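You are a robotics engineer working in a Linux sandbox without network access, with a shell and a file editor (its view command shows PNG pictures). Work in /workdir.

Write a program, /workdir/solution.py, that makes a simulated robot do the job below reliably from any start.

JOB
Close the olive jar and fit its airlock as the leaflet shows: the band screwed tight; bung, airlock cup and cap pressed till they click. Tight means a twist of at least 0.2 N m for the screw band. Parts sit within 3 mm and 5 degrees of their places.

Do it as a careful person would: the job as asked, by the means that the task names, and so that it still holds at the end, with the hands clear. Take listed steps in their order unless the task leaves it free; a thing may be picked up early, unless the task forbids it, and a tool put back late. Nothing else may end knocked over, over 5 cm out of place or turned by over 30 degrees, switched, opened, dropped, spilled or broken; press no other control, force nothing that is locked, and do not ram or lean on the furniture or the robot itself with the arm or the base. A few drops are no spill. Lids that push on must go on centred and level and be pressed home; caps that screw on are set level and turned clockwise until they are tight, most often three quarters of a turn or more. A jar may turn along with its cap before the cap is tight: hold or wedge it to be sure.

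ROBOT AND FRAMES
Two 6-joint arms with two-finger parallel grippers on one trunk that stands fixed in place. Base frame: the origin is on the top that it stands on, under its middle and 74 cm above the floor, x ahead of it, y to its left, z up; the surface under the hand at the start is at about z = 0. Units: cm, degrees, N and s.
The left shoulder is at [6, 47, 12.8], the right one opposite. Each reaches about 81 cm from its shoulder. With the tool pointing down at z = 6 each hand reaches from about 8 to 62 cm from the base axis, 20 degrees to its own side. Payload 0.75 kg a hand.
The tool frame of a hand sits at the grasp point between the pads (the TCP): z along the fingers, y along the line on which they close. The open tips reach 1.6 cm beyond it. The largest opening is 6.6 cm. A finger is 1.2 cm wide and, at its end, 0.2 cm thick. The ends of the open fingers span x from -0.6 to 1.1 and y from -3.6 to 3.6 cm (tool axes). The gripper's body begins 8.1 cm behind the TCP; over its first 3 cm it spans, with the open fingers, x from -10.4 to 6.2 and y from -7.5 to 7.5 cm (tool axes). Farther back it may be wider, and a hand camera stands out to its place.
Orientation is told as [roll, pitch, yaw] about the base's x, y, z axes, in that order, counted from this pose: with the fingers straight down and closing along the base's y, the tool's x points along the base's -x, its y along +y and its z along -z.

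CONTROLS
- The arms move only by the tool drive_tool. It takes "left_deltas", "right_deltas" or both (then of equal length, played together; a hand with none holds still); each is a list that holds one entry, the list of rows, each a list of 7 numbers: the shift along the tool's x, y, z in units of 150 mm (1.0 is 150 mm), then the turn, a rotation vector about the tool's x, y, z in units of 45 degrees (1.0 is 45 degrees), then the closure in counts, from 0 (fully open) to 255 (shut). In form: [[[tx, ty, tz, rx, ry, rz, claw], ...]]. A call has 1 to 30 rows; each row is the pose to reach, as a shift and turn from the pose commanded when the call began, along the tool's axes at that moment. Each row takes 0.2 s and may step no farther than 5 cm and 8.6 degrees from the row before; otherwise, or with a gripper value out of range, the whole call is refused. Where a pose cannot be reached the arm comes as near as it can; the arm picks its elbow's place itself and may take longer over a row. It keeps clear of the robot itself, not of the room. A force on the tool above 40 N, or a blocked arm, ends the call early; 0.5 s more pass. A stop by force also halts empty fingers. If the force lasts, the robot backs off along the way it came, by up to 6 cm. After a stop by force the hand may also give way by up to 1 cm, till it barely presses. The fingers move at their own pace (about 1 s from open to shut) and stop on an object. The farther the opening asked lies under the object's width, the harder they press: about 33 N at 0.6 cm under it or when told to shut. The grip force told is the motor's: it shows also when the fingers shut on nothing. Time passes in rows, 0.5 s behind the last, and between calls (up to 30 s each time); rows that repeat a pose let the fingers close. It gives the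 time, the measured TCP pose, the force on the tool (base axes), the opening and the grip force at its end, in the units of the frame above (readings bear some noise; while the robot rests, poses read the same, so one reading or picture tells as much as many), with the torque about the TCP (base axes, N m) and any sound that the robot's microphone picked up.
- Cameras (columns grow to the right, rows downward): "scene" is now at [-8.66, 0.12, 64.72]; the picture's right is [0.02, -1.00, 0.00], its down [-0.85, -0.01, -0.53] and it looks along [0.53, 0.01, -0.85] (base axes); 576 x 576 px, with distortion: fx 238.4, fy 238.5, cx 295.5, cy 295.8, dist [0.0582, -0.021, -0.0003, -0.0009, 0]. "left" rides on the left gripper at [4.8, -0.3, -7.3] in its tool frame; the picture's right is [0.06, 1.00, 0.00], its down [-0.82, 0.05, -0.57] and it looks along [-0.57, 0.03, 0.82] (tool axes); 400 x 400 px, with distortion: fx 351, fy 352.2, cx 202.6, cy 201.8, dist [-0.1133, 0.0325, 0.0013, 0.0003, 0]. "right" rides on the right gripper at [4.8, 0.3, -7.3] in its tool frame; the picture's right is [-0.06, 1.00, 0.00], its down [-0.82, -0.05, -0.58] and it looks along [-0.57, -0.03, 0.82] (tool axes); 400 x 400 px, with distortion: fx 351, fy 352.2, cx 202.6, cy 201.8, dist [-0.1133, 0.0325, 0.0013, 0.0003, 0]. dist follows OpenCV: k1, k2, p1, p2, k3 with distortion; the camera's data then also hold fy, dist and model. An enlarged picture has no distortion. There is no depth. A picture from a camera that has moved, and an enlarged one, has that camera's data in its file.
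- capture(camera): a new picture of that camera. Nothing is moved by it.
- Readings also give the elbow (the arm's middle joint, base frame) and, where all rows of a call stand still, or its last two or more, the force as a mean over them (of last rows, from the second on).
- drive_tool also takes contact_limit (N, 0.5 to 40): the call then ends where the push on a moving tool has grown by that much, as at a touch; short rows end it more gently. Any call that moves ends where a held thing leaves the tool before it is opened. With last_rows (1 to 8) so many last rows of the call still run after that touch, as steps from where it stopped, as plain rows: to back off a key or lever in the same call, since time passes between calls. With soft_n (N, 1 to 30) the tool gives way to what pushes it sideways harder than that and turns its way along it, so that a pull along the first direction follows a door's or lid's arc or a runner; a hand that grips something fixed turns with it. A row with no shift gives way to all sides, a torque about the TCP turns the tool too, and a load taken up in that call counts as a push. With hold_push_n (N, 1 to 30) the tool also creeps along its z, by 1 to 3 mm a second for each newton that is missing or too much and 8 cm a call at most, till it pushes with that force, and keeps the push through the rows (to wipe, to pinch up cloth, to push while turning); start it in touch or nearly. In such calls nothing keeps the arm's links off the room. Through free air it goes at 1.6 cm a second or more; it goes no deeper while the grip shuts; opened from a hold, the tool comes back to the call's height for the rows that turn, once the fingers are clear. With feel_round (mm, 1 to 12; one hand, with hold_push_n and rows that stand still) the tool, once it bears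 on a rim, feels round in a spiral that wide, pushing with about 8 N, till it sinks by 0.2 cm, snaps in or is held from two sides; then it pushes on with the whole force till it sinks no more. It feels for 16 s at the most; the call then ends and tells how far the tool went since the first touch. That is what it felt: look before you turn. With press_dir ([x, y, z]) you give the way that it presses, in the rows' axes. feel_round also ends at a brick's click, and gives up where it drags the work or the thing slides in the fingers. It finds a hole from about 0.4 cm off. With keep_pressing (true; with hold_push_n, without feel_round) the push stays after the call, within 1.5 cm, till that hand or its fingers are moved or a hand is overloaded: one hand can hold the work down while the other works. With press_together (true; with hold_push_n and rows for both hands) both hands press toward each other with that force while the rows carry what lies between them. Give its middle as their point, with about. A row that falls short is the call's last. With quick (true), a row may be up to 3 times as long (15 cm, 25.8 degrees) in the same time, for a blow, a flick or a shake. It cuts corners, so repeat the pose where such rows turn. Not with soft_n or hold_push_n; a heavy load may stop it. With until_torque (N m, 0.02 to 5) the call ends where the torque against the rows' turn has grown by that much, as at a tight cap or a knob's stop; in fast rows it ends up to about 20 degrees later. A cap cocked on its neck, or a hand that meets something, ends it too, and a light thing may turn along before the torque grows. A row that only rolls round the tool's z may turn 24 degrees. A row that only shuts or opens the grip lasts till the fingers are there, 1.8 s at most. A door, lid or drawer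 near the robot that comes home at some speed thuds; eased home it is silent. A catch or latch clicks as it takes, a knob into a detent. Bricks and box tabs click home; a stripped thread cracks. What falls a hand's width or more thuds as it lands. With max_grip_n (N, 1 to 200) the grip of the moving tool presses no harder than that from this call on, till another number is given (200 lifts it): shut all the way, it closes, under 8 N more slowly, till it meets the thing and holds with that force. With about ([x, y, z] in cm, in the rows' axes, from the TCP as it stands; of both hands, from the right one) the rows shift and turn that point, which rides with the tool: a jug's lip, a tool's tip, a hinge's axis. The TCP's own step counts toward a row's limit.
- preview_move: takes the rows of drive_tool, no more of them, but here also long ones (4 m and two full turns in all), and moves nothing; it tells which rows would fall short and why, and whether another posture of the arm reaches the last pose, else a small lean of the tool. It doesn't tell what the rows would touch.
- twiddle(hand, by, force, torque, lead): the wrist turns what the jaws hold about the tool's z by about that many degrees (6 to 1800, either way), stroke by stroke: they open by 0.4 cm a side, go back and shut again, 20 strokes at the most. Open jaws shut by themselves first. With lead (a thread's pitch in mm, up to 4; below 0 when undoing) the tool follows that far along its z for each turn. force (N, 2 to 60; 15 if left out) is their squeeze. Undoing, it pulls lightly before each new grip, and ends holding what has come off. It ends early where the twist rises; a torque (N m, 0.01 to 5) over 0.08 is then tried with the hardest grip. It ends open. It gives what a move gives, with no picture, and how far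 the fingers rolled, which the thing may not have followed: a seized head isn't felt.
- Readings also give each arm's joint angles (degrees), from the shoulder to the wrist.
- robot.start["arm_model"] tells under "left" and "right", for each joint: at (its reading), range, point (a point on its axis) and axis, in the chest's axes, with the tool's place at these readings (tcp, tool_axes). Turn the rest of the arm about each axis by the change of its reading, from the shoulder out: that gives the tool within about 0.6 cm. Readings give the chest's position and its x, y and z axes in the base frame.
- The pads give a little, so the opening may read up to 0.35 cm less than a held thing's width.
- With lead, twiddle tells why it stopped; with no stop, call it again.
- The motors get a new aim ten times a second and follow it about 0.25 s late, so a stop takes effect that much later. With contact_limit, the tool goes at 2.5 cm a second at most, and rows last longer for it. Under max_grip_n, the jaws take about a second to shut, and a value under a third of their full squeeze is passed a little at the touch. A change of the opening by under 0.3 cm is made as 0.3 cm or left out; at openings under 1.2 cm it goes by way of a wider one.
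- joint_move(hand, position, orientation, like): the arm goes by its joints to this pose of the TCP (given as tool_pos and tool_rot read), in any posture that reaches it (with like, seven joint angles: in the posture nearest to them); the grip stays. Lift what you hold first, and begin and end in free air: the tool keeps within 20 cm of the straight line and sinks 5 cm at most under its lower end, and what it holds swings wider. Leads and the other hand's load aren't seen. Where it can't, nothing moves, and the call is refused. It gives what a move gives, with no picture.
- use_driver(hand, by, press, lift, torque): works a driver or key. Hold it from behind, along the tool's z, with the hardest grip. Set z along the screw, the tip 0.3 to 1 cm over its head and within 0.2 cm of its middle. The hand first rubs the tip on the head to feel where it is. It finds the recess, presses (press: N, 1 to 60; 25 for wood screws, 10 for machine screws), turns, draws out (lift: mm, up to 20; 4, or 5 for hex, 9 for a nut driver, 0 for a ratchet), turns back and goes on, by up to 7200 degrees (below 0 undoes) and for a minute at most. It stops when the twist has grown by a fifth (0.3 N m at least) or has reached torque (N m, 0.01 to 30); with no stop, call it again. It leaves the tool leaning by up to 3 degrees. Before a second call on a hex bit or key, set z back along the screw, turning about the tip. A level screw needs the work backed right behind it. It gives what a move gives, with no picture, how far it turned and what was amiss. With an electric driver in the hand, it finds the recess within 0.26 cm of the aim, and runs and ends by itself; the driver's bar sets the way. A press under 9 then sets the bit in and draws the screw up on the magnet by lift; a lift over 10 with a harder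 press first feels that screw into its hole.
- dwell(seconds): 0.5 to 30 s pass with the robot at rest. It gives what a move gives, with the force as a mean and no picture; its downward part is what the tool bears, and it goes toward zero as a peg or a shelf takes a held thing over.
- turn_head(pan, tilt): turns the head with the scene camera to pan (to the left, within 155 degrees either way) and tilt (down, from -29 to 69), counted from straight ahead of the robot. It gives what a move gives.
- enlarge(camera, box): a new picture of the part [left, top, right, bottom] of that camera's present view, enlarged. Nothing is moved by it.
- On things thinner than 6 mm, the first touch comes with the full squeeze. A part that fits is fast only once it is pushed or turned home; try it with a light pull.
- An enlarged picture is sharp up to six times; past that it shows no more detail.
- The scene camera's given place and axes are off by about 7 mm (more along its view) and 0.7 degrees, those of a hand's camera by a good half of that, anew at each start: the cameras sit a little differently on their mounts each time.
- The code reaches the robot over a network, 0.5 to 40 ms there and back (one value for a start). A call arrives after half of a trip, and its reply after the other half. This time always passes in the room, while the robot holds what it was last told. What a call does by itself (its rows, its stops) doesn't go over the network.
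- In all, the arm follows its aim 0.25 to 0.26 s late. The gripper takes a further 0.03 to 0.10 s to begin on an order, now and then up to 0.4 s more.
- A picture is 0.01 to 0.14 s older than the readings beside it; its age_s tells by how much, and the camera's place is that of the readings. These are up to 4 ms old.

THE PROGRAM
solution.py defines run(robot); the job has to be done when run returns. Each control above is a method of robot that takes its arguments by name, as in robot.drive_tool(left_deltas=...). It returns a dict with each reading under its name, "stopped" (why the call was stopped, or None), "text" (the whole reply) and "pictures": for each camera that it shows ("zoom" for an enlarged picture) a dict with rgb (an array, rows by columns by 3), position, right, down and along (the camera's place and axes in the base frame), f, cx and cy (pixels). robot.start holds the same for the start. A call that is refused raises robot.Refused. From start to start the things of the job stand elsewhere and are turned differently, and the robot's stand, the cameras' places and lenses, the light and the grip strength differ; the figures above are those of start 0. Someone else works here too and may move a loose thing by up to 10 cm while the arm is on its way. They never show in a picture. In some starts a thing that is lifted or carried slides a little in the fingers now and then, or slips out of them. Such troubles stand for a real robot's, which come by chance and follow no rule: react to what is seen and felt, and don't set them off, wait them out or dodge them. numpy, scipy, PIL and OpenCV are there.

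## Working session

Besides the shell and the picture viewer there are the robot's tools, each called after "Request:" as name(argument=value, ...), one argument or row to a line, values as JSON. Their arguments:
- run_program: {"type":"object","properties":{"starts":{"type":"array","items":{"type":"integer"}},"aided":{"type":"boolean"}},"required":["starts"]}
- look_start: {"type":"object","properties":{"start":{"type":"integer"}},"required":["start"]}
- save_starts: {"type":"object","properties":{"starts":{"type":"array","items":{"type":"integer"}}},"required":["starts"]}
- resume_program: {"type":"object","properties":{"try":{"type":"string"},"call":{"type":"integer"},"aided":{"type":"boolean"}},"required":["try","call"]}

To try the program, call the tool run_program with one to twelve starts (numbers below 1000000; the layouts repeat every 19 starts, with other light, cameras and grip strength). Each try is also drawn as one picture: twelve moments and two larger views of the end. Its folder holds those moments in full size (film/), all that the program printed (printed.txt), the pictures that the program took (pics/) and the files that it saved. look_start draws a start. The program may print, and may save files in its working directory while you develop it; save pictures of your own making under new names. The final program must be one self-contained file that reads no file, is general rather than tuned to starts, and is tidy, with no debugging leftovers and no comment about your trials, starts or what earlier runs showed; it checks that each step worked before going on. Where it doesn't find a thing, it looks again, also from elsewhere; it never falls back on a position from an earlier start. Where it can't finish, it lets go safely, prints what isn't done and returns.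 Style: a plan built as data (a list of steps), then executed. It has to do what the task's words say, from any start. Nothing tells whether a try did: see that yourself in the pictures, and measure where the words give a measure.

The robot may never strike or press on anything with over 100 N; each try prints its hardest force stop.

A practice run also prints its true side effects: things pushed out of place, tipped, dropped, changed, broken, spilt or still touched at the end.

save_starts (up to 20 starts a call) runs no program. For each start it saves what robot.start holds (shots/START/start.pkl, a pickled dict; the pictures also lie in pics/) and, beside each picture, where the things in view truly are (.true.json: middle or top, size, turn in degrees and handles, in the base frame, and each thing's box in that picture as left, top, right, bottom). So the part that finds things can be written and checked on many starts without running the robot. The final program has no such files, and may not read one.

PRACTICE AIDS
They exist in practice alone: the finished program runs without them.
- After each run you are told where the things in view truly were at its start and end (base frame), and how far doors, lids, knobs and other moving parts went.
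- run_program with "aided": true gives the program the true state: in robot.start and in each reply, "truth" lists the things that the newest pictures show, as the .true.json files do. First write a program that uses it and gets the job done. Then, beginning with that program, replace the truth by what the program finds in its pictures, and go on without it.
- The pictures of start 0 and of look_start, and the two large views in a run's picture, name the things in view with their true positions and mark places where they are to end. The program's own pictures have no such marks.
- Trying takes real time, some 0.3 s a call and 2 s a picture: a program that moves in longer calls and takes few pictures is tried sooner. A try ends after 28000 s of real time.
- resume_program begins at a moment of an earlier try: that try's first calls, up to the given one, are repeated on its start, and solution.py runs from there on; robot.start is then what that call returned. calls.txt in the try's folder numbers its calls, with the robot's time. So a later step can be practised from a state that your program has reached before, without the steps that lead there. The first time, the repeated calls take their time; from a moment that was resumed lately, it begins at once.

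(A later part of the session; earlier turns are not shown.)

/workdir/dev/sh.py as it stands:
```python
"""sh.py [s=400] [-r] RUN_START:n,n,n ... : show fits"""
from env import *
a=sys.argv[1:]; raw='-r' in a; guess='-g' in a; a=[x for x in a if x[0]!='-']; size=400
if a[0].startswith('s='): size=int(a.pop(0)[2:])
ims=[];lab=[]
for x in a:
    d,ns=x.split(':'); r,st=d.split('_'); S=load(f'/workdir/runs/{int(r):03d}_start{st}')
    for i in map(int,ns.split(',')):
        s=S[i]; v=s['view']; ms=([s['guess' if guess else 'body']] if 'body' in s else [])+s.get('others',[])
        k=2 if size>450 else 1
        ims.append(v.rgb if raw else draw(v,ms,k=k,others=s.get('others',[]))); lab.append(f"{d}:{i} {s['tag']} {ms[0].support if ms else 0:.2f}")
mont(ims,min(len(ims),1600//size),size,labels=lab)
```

```bash
cd /workdir/dev; python3 sh.py 72_93:99,100,175,273; cat ../src/c_vision.py | sed -n 1,460p
```

```text
# ---------------------------------------------------------------- vision

CLIPPED = 5.55                  # the log of the brightest that a camera shows


def unclipped(logs, white, wooden=1.0):
    """Red over green, blue over green and red; what the camera has clipped of wood is made up from its blue."""
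    red, green, blue = np.moveaxis(logs, -1, 0)
    green = green + wooden * ramp(green, CLIPPED - 0.05, CLIPPED) * np.maximum(blue - white[1] - green, 0.0)
    red = red + wooden * ramp(red, CLIPPED - 0.05, CLIPPED) * np.maximum(green + white[0] - red, 0.0)
    return np.stack([red - green, blue - green, red], -1)


class View:
    """A picture with its camera; white is the table's log colour as this camera sees it."""

    def __init__(self, picture, white=(0.18, -0.38, 5.4)):
        self.rgb = np.asarray(picture["rgb"])
        self.eye = np.array(picture["position"], float)
        u, _, v = np.linalg.svd(np.column_stack([picture[k] for k in ("right", "down", "along")]))
        self.axes = u @ v
        self.focal = np.array([picture["f"], picture.get("fy", picture["f"])], float)
        self.centre = np.array([picture["cx"], picture["cy"]], float)
        self.lens = np.array(picture.get("dist", np.zeros(5)), float)
        self.size = np.array(self.rgb.shape[1::-1])
        self.white = np.array(white)
        self.fingers = []

    def project(self, points):
        local = (np.asarray(points, float) - self.eye) @ self.axes
        xy = local[..., :2] / np.maximum(local[..., 2:], 0.1)
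        x, y = xy[..., 0], xy[..., 1]
        k1, k2, p1, p2, _ = self.lens
        r2 = np.minimum(x * x + y * y, 3.0)
        gain = 1 + k1 * r2 + k2 * r2 * r2
        bent = np.stack([x * gain + 2 * p1 * x * y + p2 * (r2 + 2 * x * x),
                         y * gain + 2 * p2 * x * y + p1 * (r2 + 2 * y * y)], -1)
        return bent * self.focal + self.centre

    def rays(self, pixels):
        xy = (np.asarray(pixels, float).reshape(-1, 1, 2) - self.centre) / self.focal
        xy = cv2.undistortPoints(xy, np.eye(3), self.lens).reshape(-1, 2)
        return unit(np.column_stack([xy, np.ones(len(xy))]) @ self.axes.T)

    def on_level(self, pixels, height):
        rays = self.rays(pixels)
        return self.eye + rays * ((height - self.eye[2]) / np.minimum(rays[:, 2:], -1e-3))

    def scale(self, point):
        """Pixels to the cm at a point."""
        return self.focal[0] / max((point - self.eye) @ self.axes[:, 2], 0.1)

    def inside(self, pixels, margin=0.0):
        return np.all((pixels >= margin) & (pixels <= self.size - 1 - margin), axis=-1)

    def around(self, points):
        """The piece of the view that holds the points."""
        pixels = np.clip(self.project(points), 0, self.size - 1).astype(int)
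        low, high = np.maximum(pixels.min(0) - 8, 0), pixels.max(0) + 8
        piece = copy(self)
        piece.rgb, piece.centre = self.rgb[low[1]:high[1], low[0]:high[0]], self.centre - low
        piece.size = np.array(piece.rgb.shape[1::-1])
        piece.fingers = [(*plane, outline - np.float32(low)) for *plane, outline in self.fingers]
        return piece

    def logs(self, blur):
        return np.log(cv2.GaussianBlur(self.rgb.astype(np.float32), (0, 0), blur) + 6.0)

    def tones(self, logs):
        """Red over green, blue over green and the brightness of each pixel, against the table's."""
        bluest = min(self.white @ (-1, 1, 1) + 0.3, CLIPPED - 0.06)
        return unclipped(logs, self.white, 1.0 - ramp(logs[..., 2], bluest, bluest + 0.08)) - self.white

    def likeness(self, logs, tint):
        """How much each pixel looks like a tint (None: like the black fingers), from 0 to 1."""
        if tint is None:
            return 1.0 - ramp(logs.max(-1), 4.45, 5.0)
        chroma = self.tones(logs)[..., :2]
        if tint[0] > 0.0 > tint[1]:
            missing_red = np.maximum(chroma[..., 1] * tint[0] / tint[1] - chroma[..., 0], 0.0)
            chroma[..., 0] += ramp(logs[..., 0], CLIPPED - 0.05, CLIPPED) * missing_red
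        strength, way = np.hypot(*tint[:2]), unit(tint[:2])
        along, across = chroma @ way / strength, chroma @ (way[1], -way[0])
        width = 0.06 + 0.2 * strength * np.maximum(along, 1.0)
        return (ramp(along, 0.25, 0.6) * (1 - ramp(along, 2.0, 2.6)) * np.exp(-(across / width) ** 4 / 2)
                * ramp(logs.max(-1) - min(self.white[2], CLIPPED), tint[2] - 0.4, tint[2]))

    def behind_fingers(self, points):
        hidden = np.zeros(len(points), bool)
        for normal, offset, outline in self.fingers:
            pixels = self.project(points)
            covered = [cv2.pointPolygonTest(outline, (float(u), float(v)), True) > -4 for u, v in pixels]
            hidden |= np.array(covered, bool) & (points @ normal > offset)
        return hidden


@dataclass
class Edges:
    """Samples along a model's visible edges; side tells on which side of the picture's normal a tint lies."""
    points: np.ndarray
    tangents: np.ndarray
    tints: list
    side: np.ndarray

    def keep(self, mask):
        return Edges(self.points[mask], self.tangents[mask], self.tints, self.side[:, mask])

    def in_picture(self, view):
        pixels = view.project(self.points)
        along = unit(view.project(self.points + 0.01 * self.tangents) - pixels)
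        return pixels, np.column_stack([along[:, 1], -along[:, 0]])


@dataclass
class Body:
    """Parts stacked on one axis, as (name, height of its foot), and where they stand.

    Support is the share of its outline that a picture has shown, detail that of the creases within it."""
    parts: tuple
    pos: np.ndarray
    axis: np.ndarray = field(default_factory=UP.copy)
    support: float = 0.0
    detail: float = 0.0
    squash: np.ndarray = field(default_factory=np.eye(3).copy)

    def at(self, height):
        return self.pos + height * self.axis

    @property
    def span(self):
        heights = [z + foot for name, foot in self.parts for _, z in SHAPES[name].profile]
        return min(heights), max(heights)

    @property
    def middle(self):
        return self.at(np.mean(self.span))

    @property
    def radius(self):
        return max(SHAPES[name].radius for name, _ in self.parts)

    @property
    def slant(self):
        return angle(UP, self.axis)

    @property
    def name(self):
        return self.parts[-1][0]

    @property
    def upset(self):
        """Whether it lies otherwise than usual."""
        return abs(self.slant - SHAPES[self.parts[0][0]].rests[0]) > 20.0

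    @property
    def loose(self):
        """Whether it is down on the table rather than on the jar."""
        return self.pos[2] < 8.0

    @property
    def credit(self):
        """How well it matched the picture; the outline alone may not tell which way up it is."""
        return self.support + 0.6 * self.detail

    def frame(self):
        return turn(swing(UP, self.axis)) if self.axis[2] > -0.999 else np.diag([1.0, -1.0, -1.0])

    def moved(self, shift=0.0, rotation=np.eye(3), about=None):
        about = self.middle if about is None else about
        return replace(self, pos=about + rotation @ (self.pos - about) + shift, axis=rotation @ self.axis,
                       squash=rotation @ self.squash @ rotation.T)

    def moved_to(self, spot):
        return self.moved(flat(spot - self.middle))

    def hull(self):
        ring = np.array([heading(a) for a in range(0, 360, 30)]) @ self.frame().T * self.radius
        return np.vstack([ring + self.at(z) for z in self.span])

    def faces(self):
        """Rows of r, z, dr, dz and the part's number, one for each cone or ring of the surface."""
        rows = []
        for number, (name, foot) in enumerate(self.parts):
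            corners = np.array(SHAPES[name].profile, float) + (0, foot)
            steps = np.roll(corners, -1, 0) - corners
            rows += [(*c, *s, number) for c, s in zip(corners, steps) if c[0] + abs(s[0]) > 0]
        return np.array(rows)

    def cast(self, eye, rays):
        """Distance to the first hit of each ray, and the number of the part hit (-1: none)."""
        inverse = np.linalg.inv(self.squash @ self.frame())
        o, d = inverse @ (eye - self.pos), rays @ inverse.T
        r, z, dr, dz, number = self.faces().T
        dx, dy, dh = d[:, :1], d[:, 1:2], d[:, 2:]
        level = np.abs(dz) < 1e-6
        slope = dr / np.where(level, 1.0, dz)
        r0, r1 = r + slope * (o[2] - z), slope * dh
        a, b, c = dx * dx + dy * dy - r1 * r1, o[0] * dx + o[1] * dy - r0 * r1, o[0] ** 2 + o[1] ** 2 - r0 * r0
        with np.errstate(all="ignore"):
            root = np.sqrt(b * b - a * c)
            t = np.where(level, (z - o[2]) / dh, np.array([(-b - root) / a, (-b + root) / a]))
            share = np.where(level, (np.hypot(o[0] + t * dx, o[1] + t * dy) - r) / dr, (o[2] + t * dh - z) / dz)
            t = np.where((share >= 0) & (share <= 1) & (t > 0), t, np.inf).min(0)
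        nearest = t.min(1)
        return nearest, np.where(np.isfinite(nearest), number[t.argmin(1)], -1)

    def edges(self, view, others=(), margin=3):
        """Creases and contours that the view shows."""
        frame, scale = self.squash @ self.frame(), view.scale(self.middle)
        eye = np.linalg.solve(frame, view.eye - self.pos)
        pitch = max(0.05 * self.radius, 1.5 / scale)
        points, tangents = [], []
        faces = self.faces()
        for r, z, dr, dz, _ in faces:
            if r > 0:
                a = np.linspace(0, 2 * np.pi, int(2 * np.pi * r / pitch) + 6, endpoint=False)
                points.append(np.column_stack([r * np.cos(a), r * np.sin(a), np.full(len(a), z)]))
                tangents.append(np.column_stack([-np.sin(a), np.cos(a), 0 * a]))
            cosine = (r + dr / dz * (eye[2] - z)) / max(np.hypot(*eye[:2]), 1e-6) if abs(dz) > 1e-6 else 2.0
            count = int(np.hypot(dr, dz) / pitch)
            if abs(cosine) < 1 and count:
                share = (np.arange(count)[:, None] + 0.5) / count
                for sign in (1, -1):
                    out = heading(bearing(eye) + sign * np.degrees(np.arccos(cosine)))
                    points.append((r + share * dr) * out + (z + share * dz) * UP)
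                    tangents.append(np.tile(unit(dr * out + dz * UP), (count, 1)))
        points, tangents = np.vstack(points) @ frame.T + self.pos, np.vstack(tangents) @ frame.T
        distance = np.linalg.norm(points - view.eye, axis=1)
        across = unit(np.cross(tangents, points - view.eye)) * 0.004
        seen = np.maximum(*(self.cast(view.eye, unit(points + s * across - view.eye))[0] for s in (1, -1)))
        keep = (seen > distance - 0.05) & view.inside(view.project(points), margin)
        points, tangents, across, distance = points[keep], tangents[keep], across[keep] * 15, distance[keep]
        keep = ~view.behind_fingers(points)
        for other in others:
            for s in (1, -1):
                keep &= other.cast(view.eye, unit(points + s * across - view.eye))[0] > distance
        edges = Edges(points[keep], tangents[keep], [SHAPES[name].tint for name, _ in self.parts],
                      np.zeros((len(self.parts), keep.sum())))
        if keep.any():
            pixels, normals = edges.in_picture(view)
            for s in (1, -1):
                hit = self.cast(view.eye, view.rays(pixels + s * normals * 0.05 * scale))[1]
                edges.side += s * (hit == np.arange(len(self.parts))[:, None])
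        return edges


@dataclass
class Fingers:
    """The outline of the two open finger ends, as a model to be fitted like a body."""
    pos: np.ndarray
    axes: np.ndarray
    opening: float
    support: float = 0.0
    detail: float = 0.0
    radius: float = 1.5

    @property
    def middle(self):
        return self.pos + FINGER_TIP * self.axes[:, 2]

    def moved(self, shift=0.0, rotation=np.eye(3)):
        return replace(self, pos=self.middle + rotation @ (self.pos - self.middle) + shift, axes=rotation @ self.axes)

    def corner(self, side, x, outer, back):
        """A point on a finger's long edge, so far back from the tip."""
        y = self.opening / 2 + outer * (0.2 + 0.27 * back)
        return self.pos + self.axes @ (x * (0.5 + 0.21 * back), side * y, FINGER_TIP - back)

    def edges(self, view, others=(), margin=3):
        points, tangents = [], []
        for side in (1, -1):
            outline = [self.corner(side, *c) for c in ((1, 1, 2), (1, 1, 0), (1, 0, 0), (-1, 0, 0), (-1, 0, 2.5))]
            for a, b in zip(outline, outline[1:]):
                count = int(np.linalg.norm(b - a) / 0.06)
                points.append(a + (b - a) * (np.arange(count)[:, None] + 0.5) / count)
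                tangents.append(np.tile(side * unit(b - a), (count, 1)))
        edges = Edges(np.vstack(points), np.vstack(tangents), [None], np.ones((1, sum(map(len, points)))))
        return edges.keep(view.inside(view.project(edges.points), margin))

    def shadows(self, view):
        """For each finger: the half space behind its inner face, and its outline in the view."""
        result = []
        for side in (1, -1):
            corners = [self.corner(side, x, outer, back) for x in (1, -1) for outer in (0, 1) for back in (0, 5)]
            normal = side * self.axes[:, 1]
            outline = cv2.convexHull(view.project(np.array(corners)).astype(np.float32))
            result.append((normal, self.pos @ normal + self.opening / 2 - 0.1, outline))
        return result


FINGER_TIP = 1.6


def search(view, model, reach, rise, others=()):
    """Slide the model by up to reach, and about rise in height, to where tints and edges agree best."""
    scale = view.scale(model.middle)
    edges = model.edges(view, margin=-reach * scale)
    if len(edges.points) < 10:
        return model
    shrink = min(1.0, 22.0 / (scale * min(model.radius, 2.0)))
    logs = cv2.resize(view.logs(0.5 / shrink), None, fx=shrink, fy=shrink, interpolation=cv2.INTER_LINEAR)
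    free = np.ones(logs.shape[:2], np.uint8)
    for other in others:
        rays = view.rays((np.argwhere(free < 2)[:, ::-1] + 0.5) / shrink - 0.5)
        free &= (other.cast(view.eye, rays)[1] < 0).reshape(free.shape)
    free = cv2.erode(free, np.ones((5, 5), np.uint8), borderValue=0)
    span = int(reach * scale * shrink) + 2
    pad = 2 * span + 2

    def window(image, pixel):
        u, v = np.clip(np.round(pixel).astype(int) + pad - span, 0, np.array(image.shape[::-1]) - 2 * span - 1)
        return image[v:v + 2 * span + 1, u:u + 2 * span + 1]

    gx, gy = (cv2.Sobel(logs, cv2.CV_32F, *order, scale=1.0) for order in ((1, 0), (0, 1)))
    slopes = [np.pad(free * (np.tanh(np.linalg.norm(gx * np.cos(a) + gy * np.sin(a), axis=2))
                             - 0.7 * np.tanh(np.linalg.norm(gy * np.cos(a) - gx * np.sin(a), axis=2))), pad)
              for a in np.arange(8) * np.pi / 8]
    tints = [np.pad(view.likeness(logs, tint), pad) for tint in edges.tints]
    free = np.pad(free, pad)
    ray = model.middle - view.eye
    down, right = np.mgrid[-span:span + 1, -span:span + 1] / (scale * shrink)
    depth = np.hypot(rise, 0.7 * reach)
    best, found = -np.inf, model
    count = int(depth / np.linalg.norm(ray) / 0.03) + 1
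    for farther in np.linspace(-depth, depth, 2 * count + 1):
        pixels, normals = replace(edges, points=edges.points + farther * unit(ray)).in_picture(view)
        pixels = (pixels + 0.5) * shrink - 0.5
        way = np.round(np.arctan2(normals[:, 1], normals[:, 0]) / np.pi * 8).astype(int) % 8
        score, seen = np.zeros((2, *down.shape))
        for i, pixel in enumerate(pixels):
            score += 0.6 * window(slopes[way[i]], pixel)
            seen += window(free, pixel)
            for tint, side in zip(tints, edges.side[:, i]):
                if side:
                    step = 1.5 * side * normals[i]
                    score += (window(tint, pixel + step) - window(tint, pixel - step)) * window(free, pixel)
        higher = right * view.axes[2, 0] + down * view.axes[2, 1] + farther * unit(ray)[2]
        score /= 0.75 * seen + 0.25 * len(pixels)
        score -= 0.04 * ((right ** 2 + down ** 2) / reach ** 2 + (farther / depth) ** 2 + (higher / rise) ** 2)
        v, u = np.unravel_index(score.argmax(), score.shape)
        if score[v, u] > best:
            best = score[v, u]
            pixel = view.project(model.middle) + np.array([u - span, v - span]) / shrink
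            found = model.moved(view.eye + view.rays(pixel)[0] * (np.linalg.norm(ray) + farther) - model.middle)
    return found


def nearest_edges(view, logs, edges, width):
    """For each sample: the offset along its normal to the best edge, and how far to trust it."""
    pixels, normals = edges.in_picture(view)
    steps = np.arange(-2 * width - 2.5, 2 * width + 2.6, 0.5)
    grid = pixels[:, None] + steps[:, None] * normals[:, None]
    strip = np.stack([map_coordinates(logs[..., c], (grid[..., 1], grid[..., 0]), order=1, mode="nearest")
                      for c in range(3)], -1)
    contrast = np.linalg.norm(strip[:, 4:] - strip[:, :-4], axis=2)
    slope = np.linalg.norm(np.exp(strip[:, 4:]) - np.exp(strip[:, :-4]), axis=2)
    strength = contrast / (contrast + 0.15)
    for tint, side in zip(edges.tints, edges.side):
        like = view.likeness(strip, tint)
        like = np.pad(like, ((0, 0), (4, 4)), mode="edge")
        strength += 0.7 * np.maximum(side[:, None] * (like[:, 12:] - like[:, :-12]), 0) * ramp(contrast, 0.03, 0.1)
    peak = np.zeros_like(slope, bool)
    peak[:, 1:-1] = (slope[:, 1:-1] >= slope[:, :-2]) & (slope[:, 1:-1] > slope[:, 2:])
    steps = steps[2:-2]
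    merit = peak * strength * np.exp(-0.5 * (steps / width) ** 2)
    rows, best = np.arange(len(pixels)), np.clip(merit.argmax(1), 1, len(steps) - 2)
    before, here, after = (slope[rows, best + k] for k in (-1, 0, 1))
    offset = steps[best] + np.clip(0.25 * (before - after) / np.minimum(before - 2 * here + after, -1e-9), -0.5, 0.5)
    return offset, np.minimum(strength[rows, best], 1.0) * peak[rows, best] * ramp(contrast[rows, best], 0.03, 0.08)


def refine(view, model, lean, others=(), within=1.0):
    """Fit the model to the picture's edges: its place within about so many cm, its axis within about lean degrees."""
    fine = np.clip(view.scale(model.middle) / 45.0, 0.7, 1.6)
    coarse = max(view.scale(model.middle) * min(model.radius, 2.0) / 14.0, 1.5 * fine)
    prior = np.diag(np.r_[np.ones(3) * within, [lean] * 3] ** -2.0)
    total, logs = np.zeros(6), view.logs(0.8 * fine)
    for width in np.r_[np.geomspace(coarse, 1.2 * fine, 7), [1.2 * fine] * 2]:
        edges = model.edges(view, others)
        if len(edges.points) < 10:
            return replace(model, support=0.0, detail=0.0)
        offset, trust = nearest_edges(view, logs, edges, width)
        pixels, normals = edges.in_picture(view)
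        pull = np.column_stack([((view.project(edges.points + 0.01 * e) - pixels) * normals).sum(1) / 0.01
                                for e in np.eye(3)])
        jacobian = np.column_stack([pull, np.radians(np.cross(edges.points - model.middle, pull))])
        step = np.zeros(6)
        for _ in range(5):
            weight = trust / (1 + ((offset - jacobian @ step) / (0.6 * width)) ** 2) / (2 * fine) ** 2
            step = np.linalg.solve(jacobian.T * weight @ jacobian + prior, jacobian.T * weight @ offset - prior @ total)
        total += step
        model = model.moved(step[:3], turn(step[3:]))
    outline, near = np.abs(edges.side).max(0) > 0, np.abs(offset) < 1.5 * fine
    whole = np.abs(model.edges(view, margin=-1000).side).max(0).sum()
    support = ramp(trust, 0.2, 0.6)[near & outline].sum() / max(outline.sum(), 0.25 * whole, 1)
    detail = ramp(trust, 0.15, 0.4)[near & ~outline].sum() / max((~outline).sum(), 10)
    return replace(model, support=float(support), detail=float(detail))


def fit(view, model, reach, rise, lean, others=()):
    guesses = (model, search(view, model, reach, rise, others))
    return max((refine(view, guess, lean, others, min(reach / 2, 1.0)) for guess in guesses), key=lambda m: m.support)


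def best_fit(view, guesses, reach, lean, others=()):
    """The first guess's fit if it is a good one, else the best of them all; a wide swing needs more support."""
    best = fit(view, guesses[0], reach, 0.7 * reach, 3.0, others)
    most = best.support + 0.08
    for guess in guesses:
        if most > 0.88:
            break
        body = fit(view, guess, 1.5, 1.0, lean, others)
        merit = body.support - 0.008 * max(angle(body.axis, guesses[0].axis) - 25.0, 0.0)
        if merit > most and fill(view, body, others) > 0.5:
            best, most = body, merit
    return best


def off_thread(view, rim, lean, others):
    """The jar's rim, given a fit that may have caught on the thread under it, which looks much the same."""
    ray, level = unit(rim.middle - view.eye), rim.moved(0.0, turn(swing(rim.axis, UP)))
    guesses = [level.moved(higher * unit(UP - ray[2] * ray) + farther * ray)
               for higher in (0.2, 0.45) for farther in (-0.4, 0.3)]
    return max([rim] + [refine(view, guess, lean, others, 0.5) for guess in guesses],
               key=lambda body: body.support + fill(view, body, others) + 0.05 * (body is rim))


def fill(view, body, others=()):
    """How much of the top part's visible face has its tint."""
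    corners = np.clip(view.project(body.hull()), 0, view.size - 1)
    pixels = np.stack(np.meshgrid(*np.linspace(corners.min(0), corners.max(0), 40).T), -1).reshape(-1, 2)
    rays = view.rays(pixels)
    distance, number = body.cast(view.eye, rays)
    seen = number == len(body.parts) - 1
    for other in others:
        seen &= other.cast(view.eye, rays)[0] > distance
    seen[seen] = ~view.behind_fingers(view.eye + rays[seen] * distance[seen, None])
    u, v = np.round(pixels[seen]).astype(int).T
    return float(view.likeness(view.logs(1.5)[v, u], SHAPES[body.name].tint).sum() / max(seen.sum(), 10))


def table_white(view):
    """Log colour of the wooden top, which fills most of the bright part of the view."""
    logs = view.logs(1.5)[::4, ::4].reshape(-1, 3)
    grid = np.stack(np.meshgrid(*(np.arange(0, n, 4) for n in view.size)), -1).reshape(-1, 2)
    spots = view.on_level(grid, 0.0)
    top = (spots[:, 0] > 0) & (spots[:, 0] < 55) & (np.abs(spots[:, 1]) < 50) & (logs[:, 0] > 4.6)
    colour = unclipped(logs, view.white, logs[:, 2] < CLIPPED - 0.05)
    top &= colour[:, 1] < -0.2
    return np.median(colour[top], axis=0) if top.sum() > 200 else view.white
```

View /workdir/m1.png

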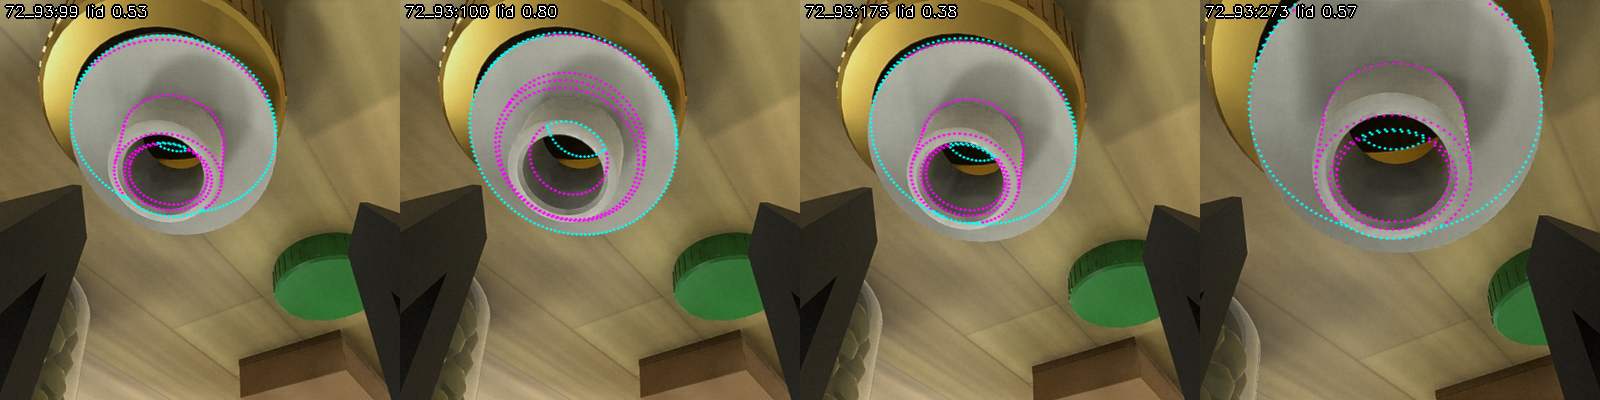

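```bash
cd /workdir; cat dev/mk.sh; cat dev/full.py; cat > solution.py <<'E'
def run(robot):
    s=robot.start
    print(s['text'])
    r=robot.capture(camera='left'); print([ (t['name'],t['centre'],t['tilt']) for t in r.get('truth',[])])
    robot.capture(camera='scene')
    r=robot.dwell(seconds=0.5); print(r['text'])
    r=robot.drive_tool(left_deltas=[[[0,0,0,0,0,0,255]]*2],max_grip_n=30); print(r['text'])
    r=robot.capture(camera='left'); print([ (t['name'],t['centre'],t['tilt']) for t in r.get('truth',[])])
E
```

```text
#!/bin/bash
cd /workdir; cat src/[a-y]_*.py dev/dbg.py "${@/#/dev/}" > solution.py; python3 -m py_compile solution.py
_run=run
def run(robot):
    try: _run(robot)
    except Exception: pr(traceback.format_exc()); print(traceback.format_exc()[-300:])
    finally: dump()
```

Request:
resume_program(
  try="072_start127",
  call=254,
  aided=true,
)

```text
start 127: the program ran to its end; ended at 504 s after 5 calls; force stops 0; side effects: oj bung is still touched; picture: runs/073_start127/film.png
truly, at the start (base frame, cm): olive jar middle [41.7, 5.1, 8.3], turned 17.0 degrees; stoneware weight middle [19.9, -7.4, 1.3], turned 83.0 degrees; rubber seal middle [41.8, 19.4, 0.4], turned -33.0 degrees; lid with a hole middle [26.1, 1.3, 1.1], turned 16.0 degrees; airlock float middle [35.9, -22.2, 1.7], turned -161.0 degrees; screw band middle [31.1, 40.0, 0.9], turned -33.0 degrees; rubber bung middle [54.0, -20.7, 1.3], turned -98.0 degrees; airlock cup middle [26.4, 15.6, 1.8], turned 99.0 degrees; airlock cap middle [16.1, -23.5, 0.6], turned -17.0 degrees; airlock holder middle [35.5, -11.0, 1.1], turned -90.0 degrees; leaflet middle [61.6, 30.4, 13.3], turned -92.0 degrees
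truly, at the end (base frame, cm): olive jar middle [41.3, 5.2, 8.3], turned 15.0 degrees; stoneware weight middle [41.3, 5.0, 14.4], turned 107.0 degrees; lid with a hole middle [41.3, 5.1, 17.2], turned 10.0 degrees; airlock float middle [35.9, -22.2, 1.7], turned -161.0 degrees; screw band middle [41.3, 5.2, 16.2], turned -89.0 degrees; rubber bung middle [19.1, -0.2, 1.3], turned 177.0 degrees; airlock cap middle [16.1, -23.5, 0.6], turned -17.0 degrees; airlock holder middle [35.5, -11.0, 1.1], turned -90.0 degrees
 the tool's z of: [180.0, -170.0]
chest position: [0.0, -0.01, 12.81]
chest axes: [[1.0, 0.0, 0.0], [0.0, 1.0, 0.0], [0.0, 0.0, 1.0]]
head pan, tilt: [6.8, 53.1]
[('olive jar', [41.3, 5.2, 8.3], 0), ('stoneware weight', [41.3, 5.0, 14.4], 0), ('rubber seal', [41.3, 5.1, 16.3], 0), ('lid with a hole', [41.3, 5.1, 17.2], 0), ('airlock float', [35.9, -22.2, 1.7], 0), ('screw band', [41.3, 5.2, 16.2], 0), ('rubber bung', [19.1, -0.4, 1.3], 0), ('airlock cup', [26.4, 15.6, 1.8], 90), ('airlock cap', [16.1, -23.5, 0.6], 0), ('airlock holder', [35.5, -11.0, 1.1], 0)]
t: 502.6
left_tool_pos: [18.8, -1.0, 3.61]
left_tool_rot: [-0.1, -21.3, -73.2]
left_contact_force: [0.0, -1.3, 2.7]
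left_mean force: [0.39, -1.53, 3.34]
left_moment: [0.19, 0.06, 0.01]
left_grip_width: 5.0
left_grasp_force: 0.0
left_joint angles: [75.3, 22.7, 0.0, 99.5, -1.1, 36.6, 2.8]
left_elbow: [10.3, 30.51, 38.2]
right_tool_pos: [28.16, -43.63, 31.96]
right_tool_rot: [0.1, 1.6, 10.2]
right_contact_force: [2.9, 1.4, 1.7]
right_mean force: [3.44, 0.59, 1.37]
right_moment: [-0.05, -0.11, 0.0]
right_grip_width: 4.03
right_grasp_force: 0.0
right_joint angles: [8.7, -21.8, 0.0, 94.2, 0.0, 109.2, -1.6]
right_elbow: [0.39, -47.8, 42.89]
chest position: [0.0, -0.01, 12.81]
chest axes: [[1.0, 0.0, 0.0], [0.0, 1.0, 0.0], [0.0, 0.0, 1.0]]
head pan, tilt: [6.8, 53.1]
t: 504.0
left_tool_pos: [18.84, -0.87, 3.4]
left_tool_rot: [0.4, -20.9, -73.4]
left_contact_force: [0.2, 1.1, 2.1]
left_mean force: [0.14, 1.38, 2.55]
left_moment: [0.17, 0.07, 0.04]
left_grip_width: 1.85
left_grasp_force: 32.9
left_joint angles: [75.4, 22.8, 0.0, 99.5, -1.8, 36.8, 3.3]
left_elbow: [10.3, 30.39, 38.12]
right_tool_pos: [28.15, -43.63, 31.96]
right_tool_rot: [0.1, 1.6, 10.2]
right_contact_force: [3.8, 0.7, 1.1]
right_mean force: [3.18, 0.75, 1.34]
right_moment: [-0.05, -0.14, -0.02]
right_grip_width: 4.03
right_grasp_force: 0.0
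right_joint angles: [8.7, -21.8, 0.0, 94.2, 0.0, 109.2, -1.6]
right_elbow: [0.39, -47.8, 42.89]
left joints allow a turn about the tool's z of: [180.0, -170.0]
chest position: [0.0, -0.01, 12.81]
chest axes: [[1.0, 0.0, 0.0], [0.0, 1.0, 0.0], [0.0, 0.0, 1.0]]
head pan, tilt: [6.8, 53.1]
[('olive jar', [41.3, 5.2, 8.3], 0), ('stoneware weight', [41.3, 5.0, 14.4], 0), ('lid with a hole', [41.3, 5.1, 17.2], 0), ('airlock float', [35.9, -22.2, 1.7], 0), ('screw band', [41.3, 5.2, 16.2], 0), ('rubber bung', [19.1, -0.2, 1.3], 1), ('airlock cap', [16.1, -23.5, 0.6], 0), ('airlock holder', [35.5, -11.0, 1.1], 0)]
```

```bash
cd /workdir; for p in weight seal lid band bung cup float cap; do echo -n "$p: "; grep -h "GAUGE $p held" runs/07[12]_*/log.txt runs/06*/log.txt 2>/dev/null | awk '{print $NF}' | sort -n | awk '{a[NR]=$1} END{print NR, a[1], a[int(NR/10)+1], a[int(NR/2)+1], a[NR]}'; done; grep -h "passed its limit" runs/0[4-7]*/log.txt | grep STOP | wc -l;  grep -l "passed its limit" runs/0[4-7]*/log.txt
```

```text
weight: 67 1.62 1.64 1.65 1.67
seal: 60 0.6 0.63 0.69 0.86
lid: 78 2.37 2.38 2.41 2.46
band: 82 5.68 5.7 5.74 5.92
bung: 87 2.48 2.48 2.5 2.7
cup: 84 3.41 3.44 3.51 3.55
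float: 70 2.1 2.12 2.14 2.18
cap: 58 4.0 4.1 4.14 4.19
4
runs/049_start19/log.txt
runs/052_start59/log.txt
runs/066_start165/log.txt
runs/072_start127/log.txt
```

```bash
cd /workdir; awk 'NR>=1' runs/072_start93/log.txt | sed -n '/^\[670 /,/^\[760 /p' | cut -c1-190 | head -90
```

```text
[670 1550] put cup
[670 1550] take right cup
[674 1562]    TRUE weight [-0.1  0.2 14.4] tilt 0; bung [-0.1  0.1 18.4] tilt 0
[674 1562]   fit#425 cup moved [-1.02  0.73 -0.79] turn [0.1  1.38 0.24] at [ 17.17 -13.29   0.93] sup 0.94 fill 0.96 
[674 1562]   fit#426 cup moved [-0.  0.  0.] turn [0.   0.02 0.  ] at [ 17.17 -13.29   0.93] sup 0.94 fill 0.96 
[674 1562]   fit#427 cup moved [ 0. -0. -0.] turn [ 0.46  6.91 -0.01] at [ 17.17 -13.29   0.93] sup 0.93 fill 0.96 
[674 1562]   fit#428 cup moved [-0. -0.  0.] turn [-0.46 -6.88  0.01] at [ 17.16 -13.29   0.92] sup 0.93 fill 0.96 
[674 1562]   fit#429 cup moved [-1.9   0.2  -0.27] turn [0.3 4.5 0.2] at [  8.27 -12.64   0.94] sup 0.68 fill 0.91 
[674 1562]   fit#430 cup moved [-1.84  0.12  0.05] turn [-0.17 -2.68  0.14] at [  8.33 -12.71   1.24] sup 0.74 fill 0.90 
[674 1562]   fit#431 cup moved [-1.82  0.13 -0.04] turn [ 0.65  9.45 -0.13] at [  8.34 -12.68   1.04] sup 0.79 fill 0.91 
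[676 1567]   fit#432 cup moved [-0.01 -0.18 -0.04] turn [-0.02 -0.28 -0.25] at [ 17.28 -13.5    1.  ] sup 0.94 fill 0.96 
[678 1568]    TRUE lid [-0.1  0.1 17.2] tilt 0
[678 1568]   fit#433 cup moved [ 0.03 -0.02  0.04] turn [-0.   -0.01 -0.04] at [ 17.28 -13.52   1.02] sup 0.92 fill 0.96 
[682 1574]   fit#434 cup moved [-0.   -0.02  0.06] turn [-0.05 -0.57  1.27] at [ 17.22 -14.13   4.77] sup 0.93 fill 0.98 
[682 1574] approach right cup
[684 1581]    TRUE cup [ 2.2 -9.8 25.7] tilt 11
[684 1581]   fit#435 cup moved [ 0.06 -0.    0.05] turn [ 0.32 -0.27 -0.  ] at [23.1   0.52 23.12] sup 0.83 fill 1.00 
[684 1581]   fit#436 bung moved [-0.03 -0.43  0.16] turn [ 0.23 -0.01  0.  ] at [20.86  9.86  0.12] sup 0.45 fill 0.00 rel [ 2.24 -9.25  0.  ]
[686 1584]    TRUE cup [ 2.6 -8.  25.7] tilt 11
[686 1584]   fit#437 cup moved [-0.01 -0.01 -0.01] turn [-0.89  0.25 -0.02] at [23.52  2.34 23.18] sup 0.77 fill 1.00 
[686 1584]   fit#438 cup moved [-0.01 -0.01 -0.01] turn [-0.91  0.26 -0.02] at [23.52  2.33 23.18] sup 0.77 fill 1.00 
[686 1584]   fit#439 cup moved [-0.12 -0.31 -0.08] turn [ 7.05 -1.95  0.14] at [23.43  2.05 23.19] sup 0.63 fill 1.00 
[686 1584]   fit#440 cup moved [-0.25 -0.66  0.51] turn [-3.27  0.51 -0.15] at [23.4   2.01 23.63] sup 0.52 fill 0.98 
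[686 1584]   fit#441 cup moved [-0.09  0.04 -0.24] turn [-1.74 -0.66  0.47] at [23.28  1.47 23.37] sup 0.49 fill 1.00 
[686 1584]   fit#442 cup moved [-0.12 -1.1  -0.05] turn [-0.77  0.95  0.35] at [23.63  2.2  23.17] sup 0.33 fill 0.92 
[686 1584]   fit#443 cup moved [-0.31 -0.6  -0.04] turn [-0.69 -0.93  0.85] at [22.98  0.52 23.9 ] sup 0.38 fill 0.99 
[686 1584]   fit#444 cup moved [-0.51 -0.55  0.06] turn [0.48 0.87 0.85] at [23.35  3.29 23.52] sup 0.35 fill 0.94 
[686 1584]   fit#445 bung moved [ 0.74 -1.25  0.44] turn [-0.23 -0.45  0.  ] at [21.77  8.9   0.4 ] sup 0.41 fill 0.00 rel [ 1.93 -6.66  0.  ]
[686 1584] TROUBLE the place of the cup is not to be seen
[686 1584] start_afresh 8
[689 1589]    TRUE cup [ 2.5 -8.1 29.1] tilt 12
[689 1589]   fit#446 cup moved [-0.01  0.01 -0.01] turn [ 0.56 -0.35  0.02] at [23.36  2.23 26.52] sup 0.82 fill 1.00 
[689 1589] set_down right cup
[692 1598] STOP stopped in row 8 (right hand): the force on the tool changed by as much as was asked; the commanded pose now lies on the row's line, as far along as the tool got
[699 1604] SURVEY jar[21.02  9.76]s0:0.78 float[ 27.36 -16.24]s0:0.98 cap[34.27  2.2 ]s0:0.95 cup[  9.56 -20.32]s90:0.90 fix 156
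[699 1604] put cup
[699 1604] take right cup
[701 1624]   fit#450 cup moved [ 0.53  2.4  -0.  ] turn [ 0.04 -1.36 -0.7 ] at [  6.58 -17.98   1.71] sup 0.81 fill 0.97 
[701 1624]   fit#451 cup moved [ 0.03 -0.04  0.09] turn [-0.01  1.1  -0.33] at [  6.61 -18.     1.87] sup 0.75 fill 0.96 
[701 1624]   fit#452 cup moved [ 0.03 -0.04  0.09] turn [ 0.07 -5.88 -0.33] at [  6.61 -18.     1.87] sup 0.75 fill 0.96 
[701 1624]   fit#453 cup moved [-0.08 -0.01 -0.26] turn [ 0.06  3.83 -0.84] at [  6.51 -17.94   1.25] sup 0.71 fill 0.97 
[701 1624]   fit#454 cup moved [ 1.79 -0.02 -0.22] turn [ 0.05 -3.   -0.08] at [ 15.38 -17.88   1.68] sup 0.58 fill 0.92 
[701 1624]   fit#455 cup moved [ 1.74  0.02 -0.36] turn [-0.02  2.35 -0.18] at [ 15.33 -17.84   1.64] sup 0.61 fill 0.92 
[701 1624]   fit#456 cup moved [ 1.79  0.03 -0.74] turn [ 0.07 -3.45  0.07] at [ 15.37 -17.82   0.75] sup 0.58 fill 0.93 
[703 1624]   fit#458 cup moved [ 0.01 -0.03  0.15] turn [ 0.01 -0.37 -0.1 ] at [  6.65 -18.     1.92] sup 0.77 fill 0.96 
[705 1635]   fit#459 cup moved [ 0.17 -1.27 -0.66] turn [-0.01  4.12  0.81] at [  5.98 -19.26   1.42] sup 0.94 fill 0.97 
[707 1637]   fit#460 cup moved [ 0.08 -0.1   0.24] turn [-0.01  0.47 -0.64] at [  6.37 -19.32   1.5 ] sup 0.91 fill 0.97 
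[709 1640]   fit#461 cup moved [-0.    0.06  0.04] turn [-0.    0.49 -0.07] at [  6.4  -19.25   1.55] sup 0.92 fill 0.97 
[711 1642]   fit#462 cup moved [-0.03  0.06  0.02] turn [-0.    0.26  0.02] at [  6.41 -19.19   1.56] sup 0.93 fill 0.96 
[716 1649]   fit#463 cup moved [ 0.07 -0.11  0.04] turn [-0.    0.12 -0.01] at [  6.21 -19.92   5.51] sup 0.89 fill 0.98 
[716 1649] approach right cup
[718 1655]    TRUE cup [  2.3 -10.1  25.4] tilt 13
[718 1655]   fit#464 cup moved [ 0.04  0.07 -0.22] turn [-1.78  0.48  0.  ] at [23.13  0.12 22.82] sup 0.81 fill 1.00 
[718 1655]   fit#465 bung moved [-0.13  0.09 -0.11] turn [ 0.06  0.05 -0.  ] at [20.87  9.87 -0.11] sup 0.45 fill 0.00 rel [ 2.24 -9.72  0.  ]
[720 1658]    TRUE cup [ 2.3 -8.4 25.8] tilt 11
[720 1658]   fit#466 cup moved [-0.02 -0.05 -0.02] turn [-1.04  0.38 -0.  ] at [23.15  1.81 23.24] sup 0.79 fill 1.00 
[720 1658]   fit#467 cup moved [-0.02 -0.05 -0.02] turn [-1.08  0.39 -0.  ] at [23.15  1.81 23.24] sup 0.79 fill 1.00 
[720 1658]   fit#468 cup moved [-0.1  -0.27  0.  ] turn [-2.05  0.77 -0.06] at [22.91  1.04 23.44] sup 0.43 fill 1.00 
[720 1658]   fit#469 cup moved [0.05 0.23 0.1 ] turn [-12.85   3.36   0.01] at [23.17  1.89 23.25] sup 0.80 fill 1.00 
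[720 1658]   fit#470 cup moved [-0.07  0.04 -0.19] turn [ 0.44 -1.07  0.46] at [22.94  1.04 23.44] sup 0.54 fill 0.99 
[720 1658]   fit#471 cup moved [ 0.06 -0.12  0.39] turn [-0.96  1.96  0.8 ] at [23.38  2.77 23.69] sup 0.44 fill 0.99 
[720 1658]   fit#472 cup moved [-0.28 -0.61  0.07] turn [ 2.05 -1.45  0.75] at [22.65  0.05 24.01] sup 0.39 fill 1.00 
[720 1658]   fit#473 cup moved [0.1  0.31 0.42] turn [-1.33  1.52  0.95] at [23.57  3.71 23.93] sup 0.35 fill 0.99 
[720 1658]   fit#474 bung moved [ 0.13 -0.35  0.06] turn [ 1.12 -0.    0.  ] at [21.15  9.77  0.06] sup 0.40 fill 0.00 rel [ 2.  -7.5  0. ]
[722 1665]    TRUE cup [-5.3 -5.9 24.5] tilt 14
[722 1665]   fit#475 cup moved [ 0.02  0.03 -0.14] turn [-0.44 -0.55  0.04] at [15.39  4.3  21.76] sup 0.78 fill 0.99 
[722 1665]   fit#476 cup moved [ 0.02  0.03 -0.14] turn [-0.44 -0.56  0.04] at [15.39  4.3  21.76] sup 0.78 fill 0.99 
[722 1665]   fit#477 cup moved [ 0.41  1.17 -0.78] turn [ 5.86 -1.5  -0.07] at [15.69  5.33 21.21] sup 0.39 fill 0.99 
[722 1665]   fit#478 cup moved [ 0.09  0.28 -0.03] turn [-12.97   2.78  -0.01] at [15.39  4.3  21.76] sup 0.78 fill 0.99 
[722 1665]   fit#479 cup moved [ 0.17  0.6  -0.54] turn [ 0.13 -0.42  0.2 ] at [15.28  3.97 21.83] sup 0.45 fill 0.99 
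[722 1665]   fit#480 cup moved [-0.48 -1.38  1.05] turn [ 1.13 -2.4  -0.88] at [15.28  4.02 22.99] sup 0.51 fill 0.97 
[722 1665]   fit#481 cup moved [-0.02 -0.03 -0.1 ] turn [-1.69  0.34  0.12] at [14.95  2.88 22.76] sup 0.39 fill 1.00 
[722 1665]   fit#482 cup moved [0.35 0.93 0.53] turn [2.1  1.18 1.25] at [16.    6.9  22.69] sup 0.37 fill 1.00 
[722 1665]   fit#483 bung moved [-0.36  1.38  2.06] turn [ 1.31  0.17 -0.  ] at [20.6  11.57  2.07] sup 0.43 fill 0.57 rel [-5.27 -6.81  0.01]
[722 1665] TROUBLE the place of the cup is not to be seen
[722 1665] start_afresh 8
[725 1671]    TRUE seal [ 0.   0.  16.3] tilt 0; cup [-5.3 -6.  27.5] tilt 15
[725 1671]   fit#484 cup moved [-0.01  0.   -0.02] turn [-0.03 -0.19  0.01] at [15.34  4.15 24.79] sup 0.79 fill 1.00 
[725 1671]   fit#485 cup moved [-0.01  0.   -0.02] turn [-0.03 -0.19  0.01] at [15.34  4.15 24.79] sup 0.79 fill 1.00 
[725 1671]   fit#486 cup moved [-0.14 -0.47 -0.14] turn [ 6.38 -1.43 -0.05] at [15.14  3.55 24.76] sup 0.44 fill 0.98 
[725 1671]   fit#487 cup moved [0.05 0.22 0.08] turn [-12.55   3.2   -0.1 ] at [15.34  4.15 24.79] sup 0.79 fill 1.00 
[725 1671]   fit#488 cup moved [ 0.12  0.49 -0.37] turn [ 0.19  0.07 -0.07] at [15.18  3.67 24.92] sup 0.48 fill 0.99 
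[725 1671]   fit#489 cup moved [0.18 0.3  0.53] turn [-0.4   1.73  0.62] at [15.7   5.53 25.31] sup 0.33 fill 1.00 
[725 1671]   fit#490 cup moved [-0.11 -0.11  0.02] turn [-0.6  -0.08  0.23] at [14.86  2.62 25.78] sup 0.45 fill 0.99 
[725 1671]   fit#491 cup moved [0.13 0.58 0.48] turn [1.92 1.28 1.26] at [15.8   6.48 25.54] sup 0.27 fill 0.99 
[725 1671] set_down right cup
[728 1683] STOP stopped in row 9 (right hand): the force on the tool changed by as much as was asked; the commanded pose now lies on the row's line, as far along as the tool got
[735 1689] SURVEY jar[21.04  9.77]s0:0.79 float[ 27.35 -16.24]s0:0.98 cap[34.27  2.19]s0:0.95 cup[  9.46 -20.79]s90:0.89 fix 156
[735 1689] put cup
[735 1689] take right cup
```

```bash
cd /workdir/dev; python3 sh.py 72_93:436,445,465,483; cd ..; sed -n '/^\[735 1689\] take/,/^\[790 /p' runs/072_start93/log.txt | grep -E "approach|bung|align|TRUE" | cut -c1-170 | head -20
```

```text
[749 1733] approach right cup
[751 1739]    TRUE cup [  2.4 -10.4  25.8] tilt 11
[751 1739]   fit#516 bung moved [ 0.03  0.16 -0.1 ] turn [ 1.45 -0.7   0.  ] at [21.29 10.39 -0.09] sup 0.42 fill 0.00 rel [  2.26 -10.1    0.01]
[753 1745]    TRUE cup [ 2.4 -8.3 25.9] tilt 10
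[753 1745]   fit#518 bung moved [0.21 1.95 2.35] turn [ 0.87 -1.19  0.  ] at [21.63 11.99  2.36] sup 0.48 fill 0.70 rel [ 2.23 -9.78  0.01]
[755 1748]    TRUE band [ 0.   0.  16.2] tilt 0 yaw 145.0; cup [-5.6 -6.2 25.1] tilt 11
[755 1748]   fit#527 bung moved [-0.29  1.48  1.96] turn [ 3.35  0.07 -0.  ] at [20.73 12.31  2.  ] sup 0.58 fill 0.71 rel [-5.57 -7.13  0.03]
[755 1748] align right cup
[757 1755]    TRUE cup [-0.7 -1.  24.4] tilt 6
[757 1755]   fit#529 bung moved [ 0.21  0.15 -0.44] turn [ 6.51 -0.78  0.  ] at [21.21 13.19  1.22] sup 0.91 fill 0.89 rel [-0.65 -1.65  0.14]
[761 1762]    TRUE lid [-0.1  0.1 17.2] tilt 0; bung [-0.1  0.1 18.4] tilt 0; cup [-0.3  0.3 23.6] tilt 0
[761 1762]   fit#531 bung moved [ 0.13 -0.19  0.05] turn [ 0.04 -0.   -0.  ] at [21.03 10.35  0.89] sup 0.97 fill 0.94 rel [-0.18  0.14  0.  ]
[765 1769]    TRUE cup [-0.1  0.1 23.5] tilt 0
[765 1769]   fit#533 bung moved [0.02 0.01 0.05] turn [ 0.03 -0.    0.  ] at [21.04 10.36  0.94] sup 0.99 fill 0.94 rel [-0.04 -0.07  0.  ]
[767 1772]    TRUE cup [-0.1  0.2 21.6] tilt 3
[767 1772]   fit#535 bung moved [ 0.05 -0.01 -0.01] turn [ 0.17 -0.02  0.  ] at [21.1  10.4   0.93] sup 0.59 fill 0.68 rel [-0.11 -0.15  0.  ]
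[773 1786]    TRUE cup [-0.1  0.1 21.5] tilt 0
[773 1786]   fit#536 bung+cup moved [-0.34  0.28  0.12] turn [-0.    0.01  0.  ] at [20.54 10.51  0.08] sup 0.60 fill 0.91 
[775 1789]   fit#537 bung+cup moved [ 0.2  -0.18 -0.01] turn [ 0.    0.01 -0.  ] at [20.75 10.33  0.07] sup 0.92 fill 0.89 
[776 1789]    TRUE seal [ 0.   0.  16.3] tilt 0
```

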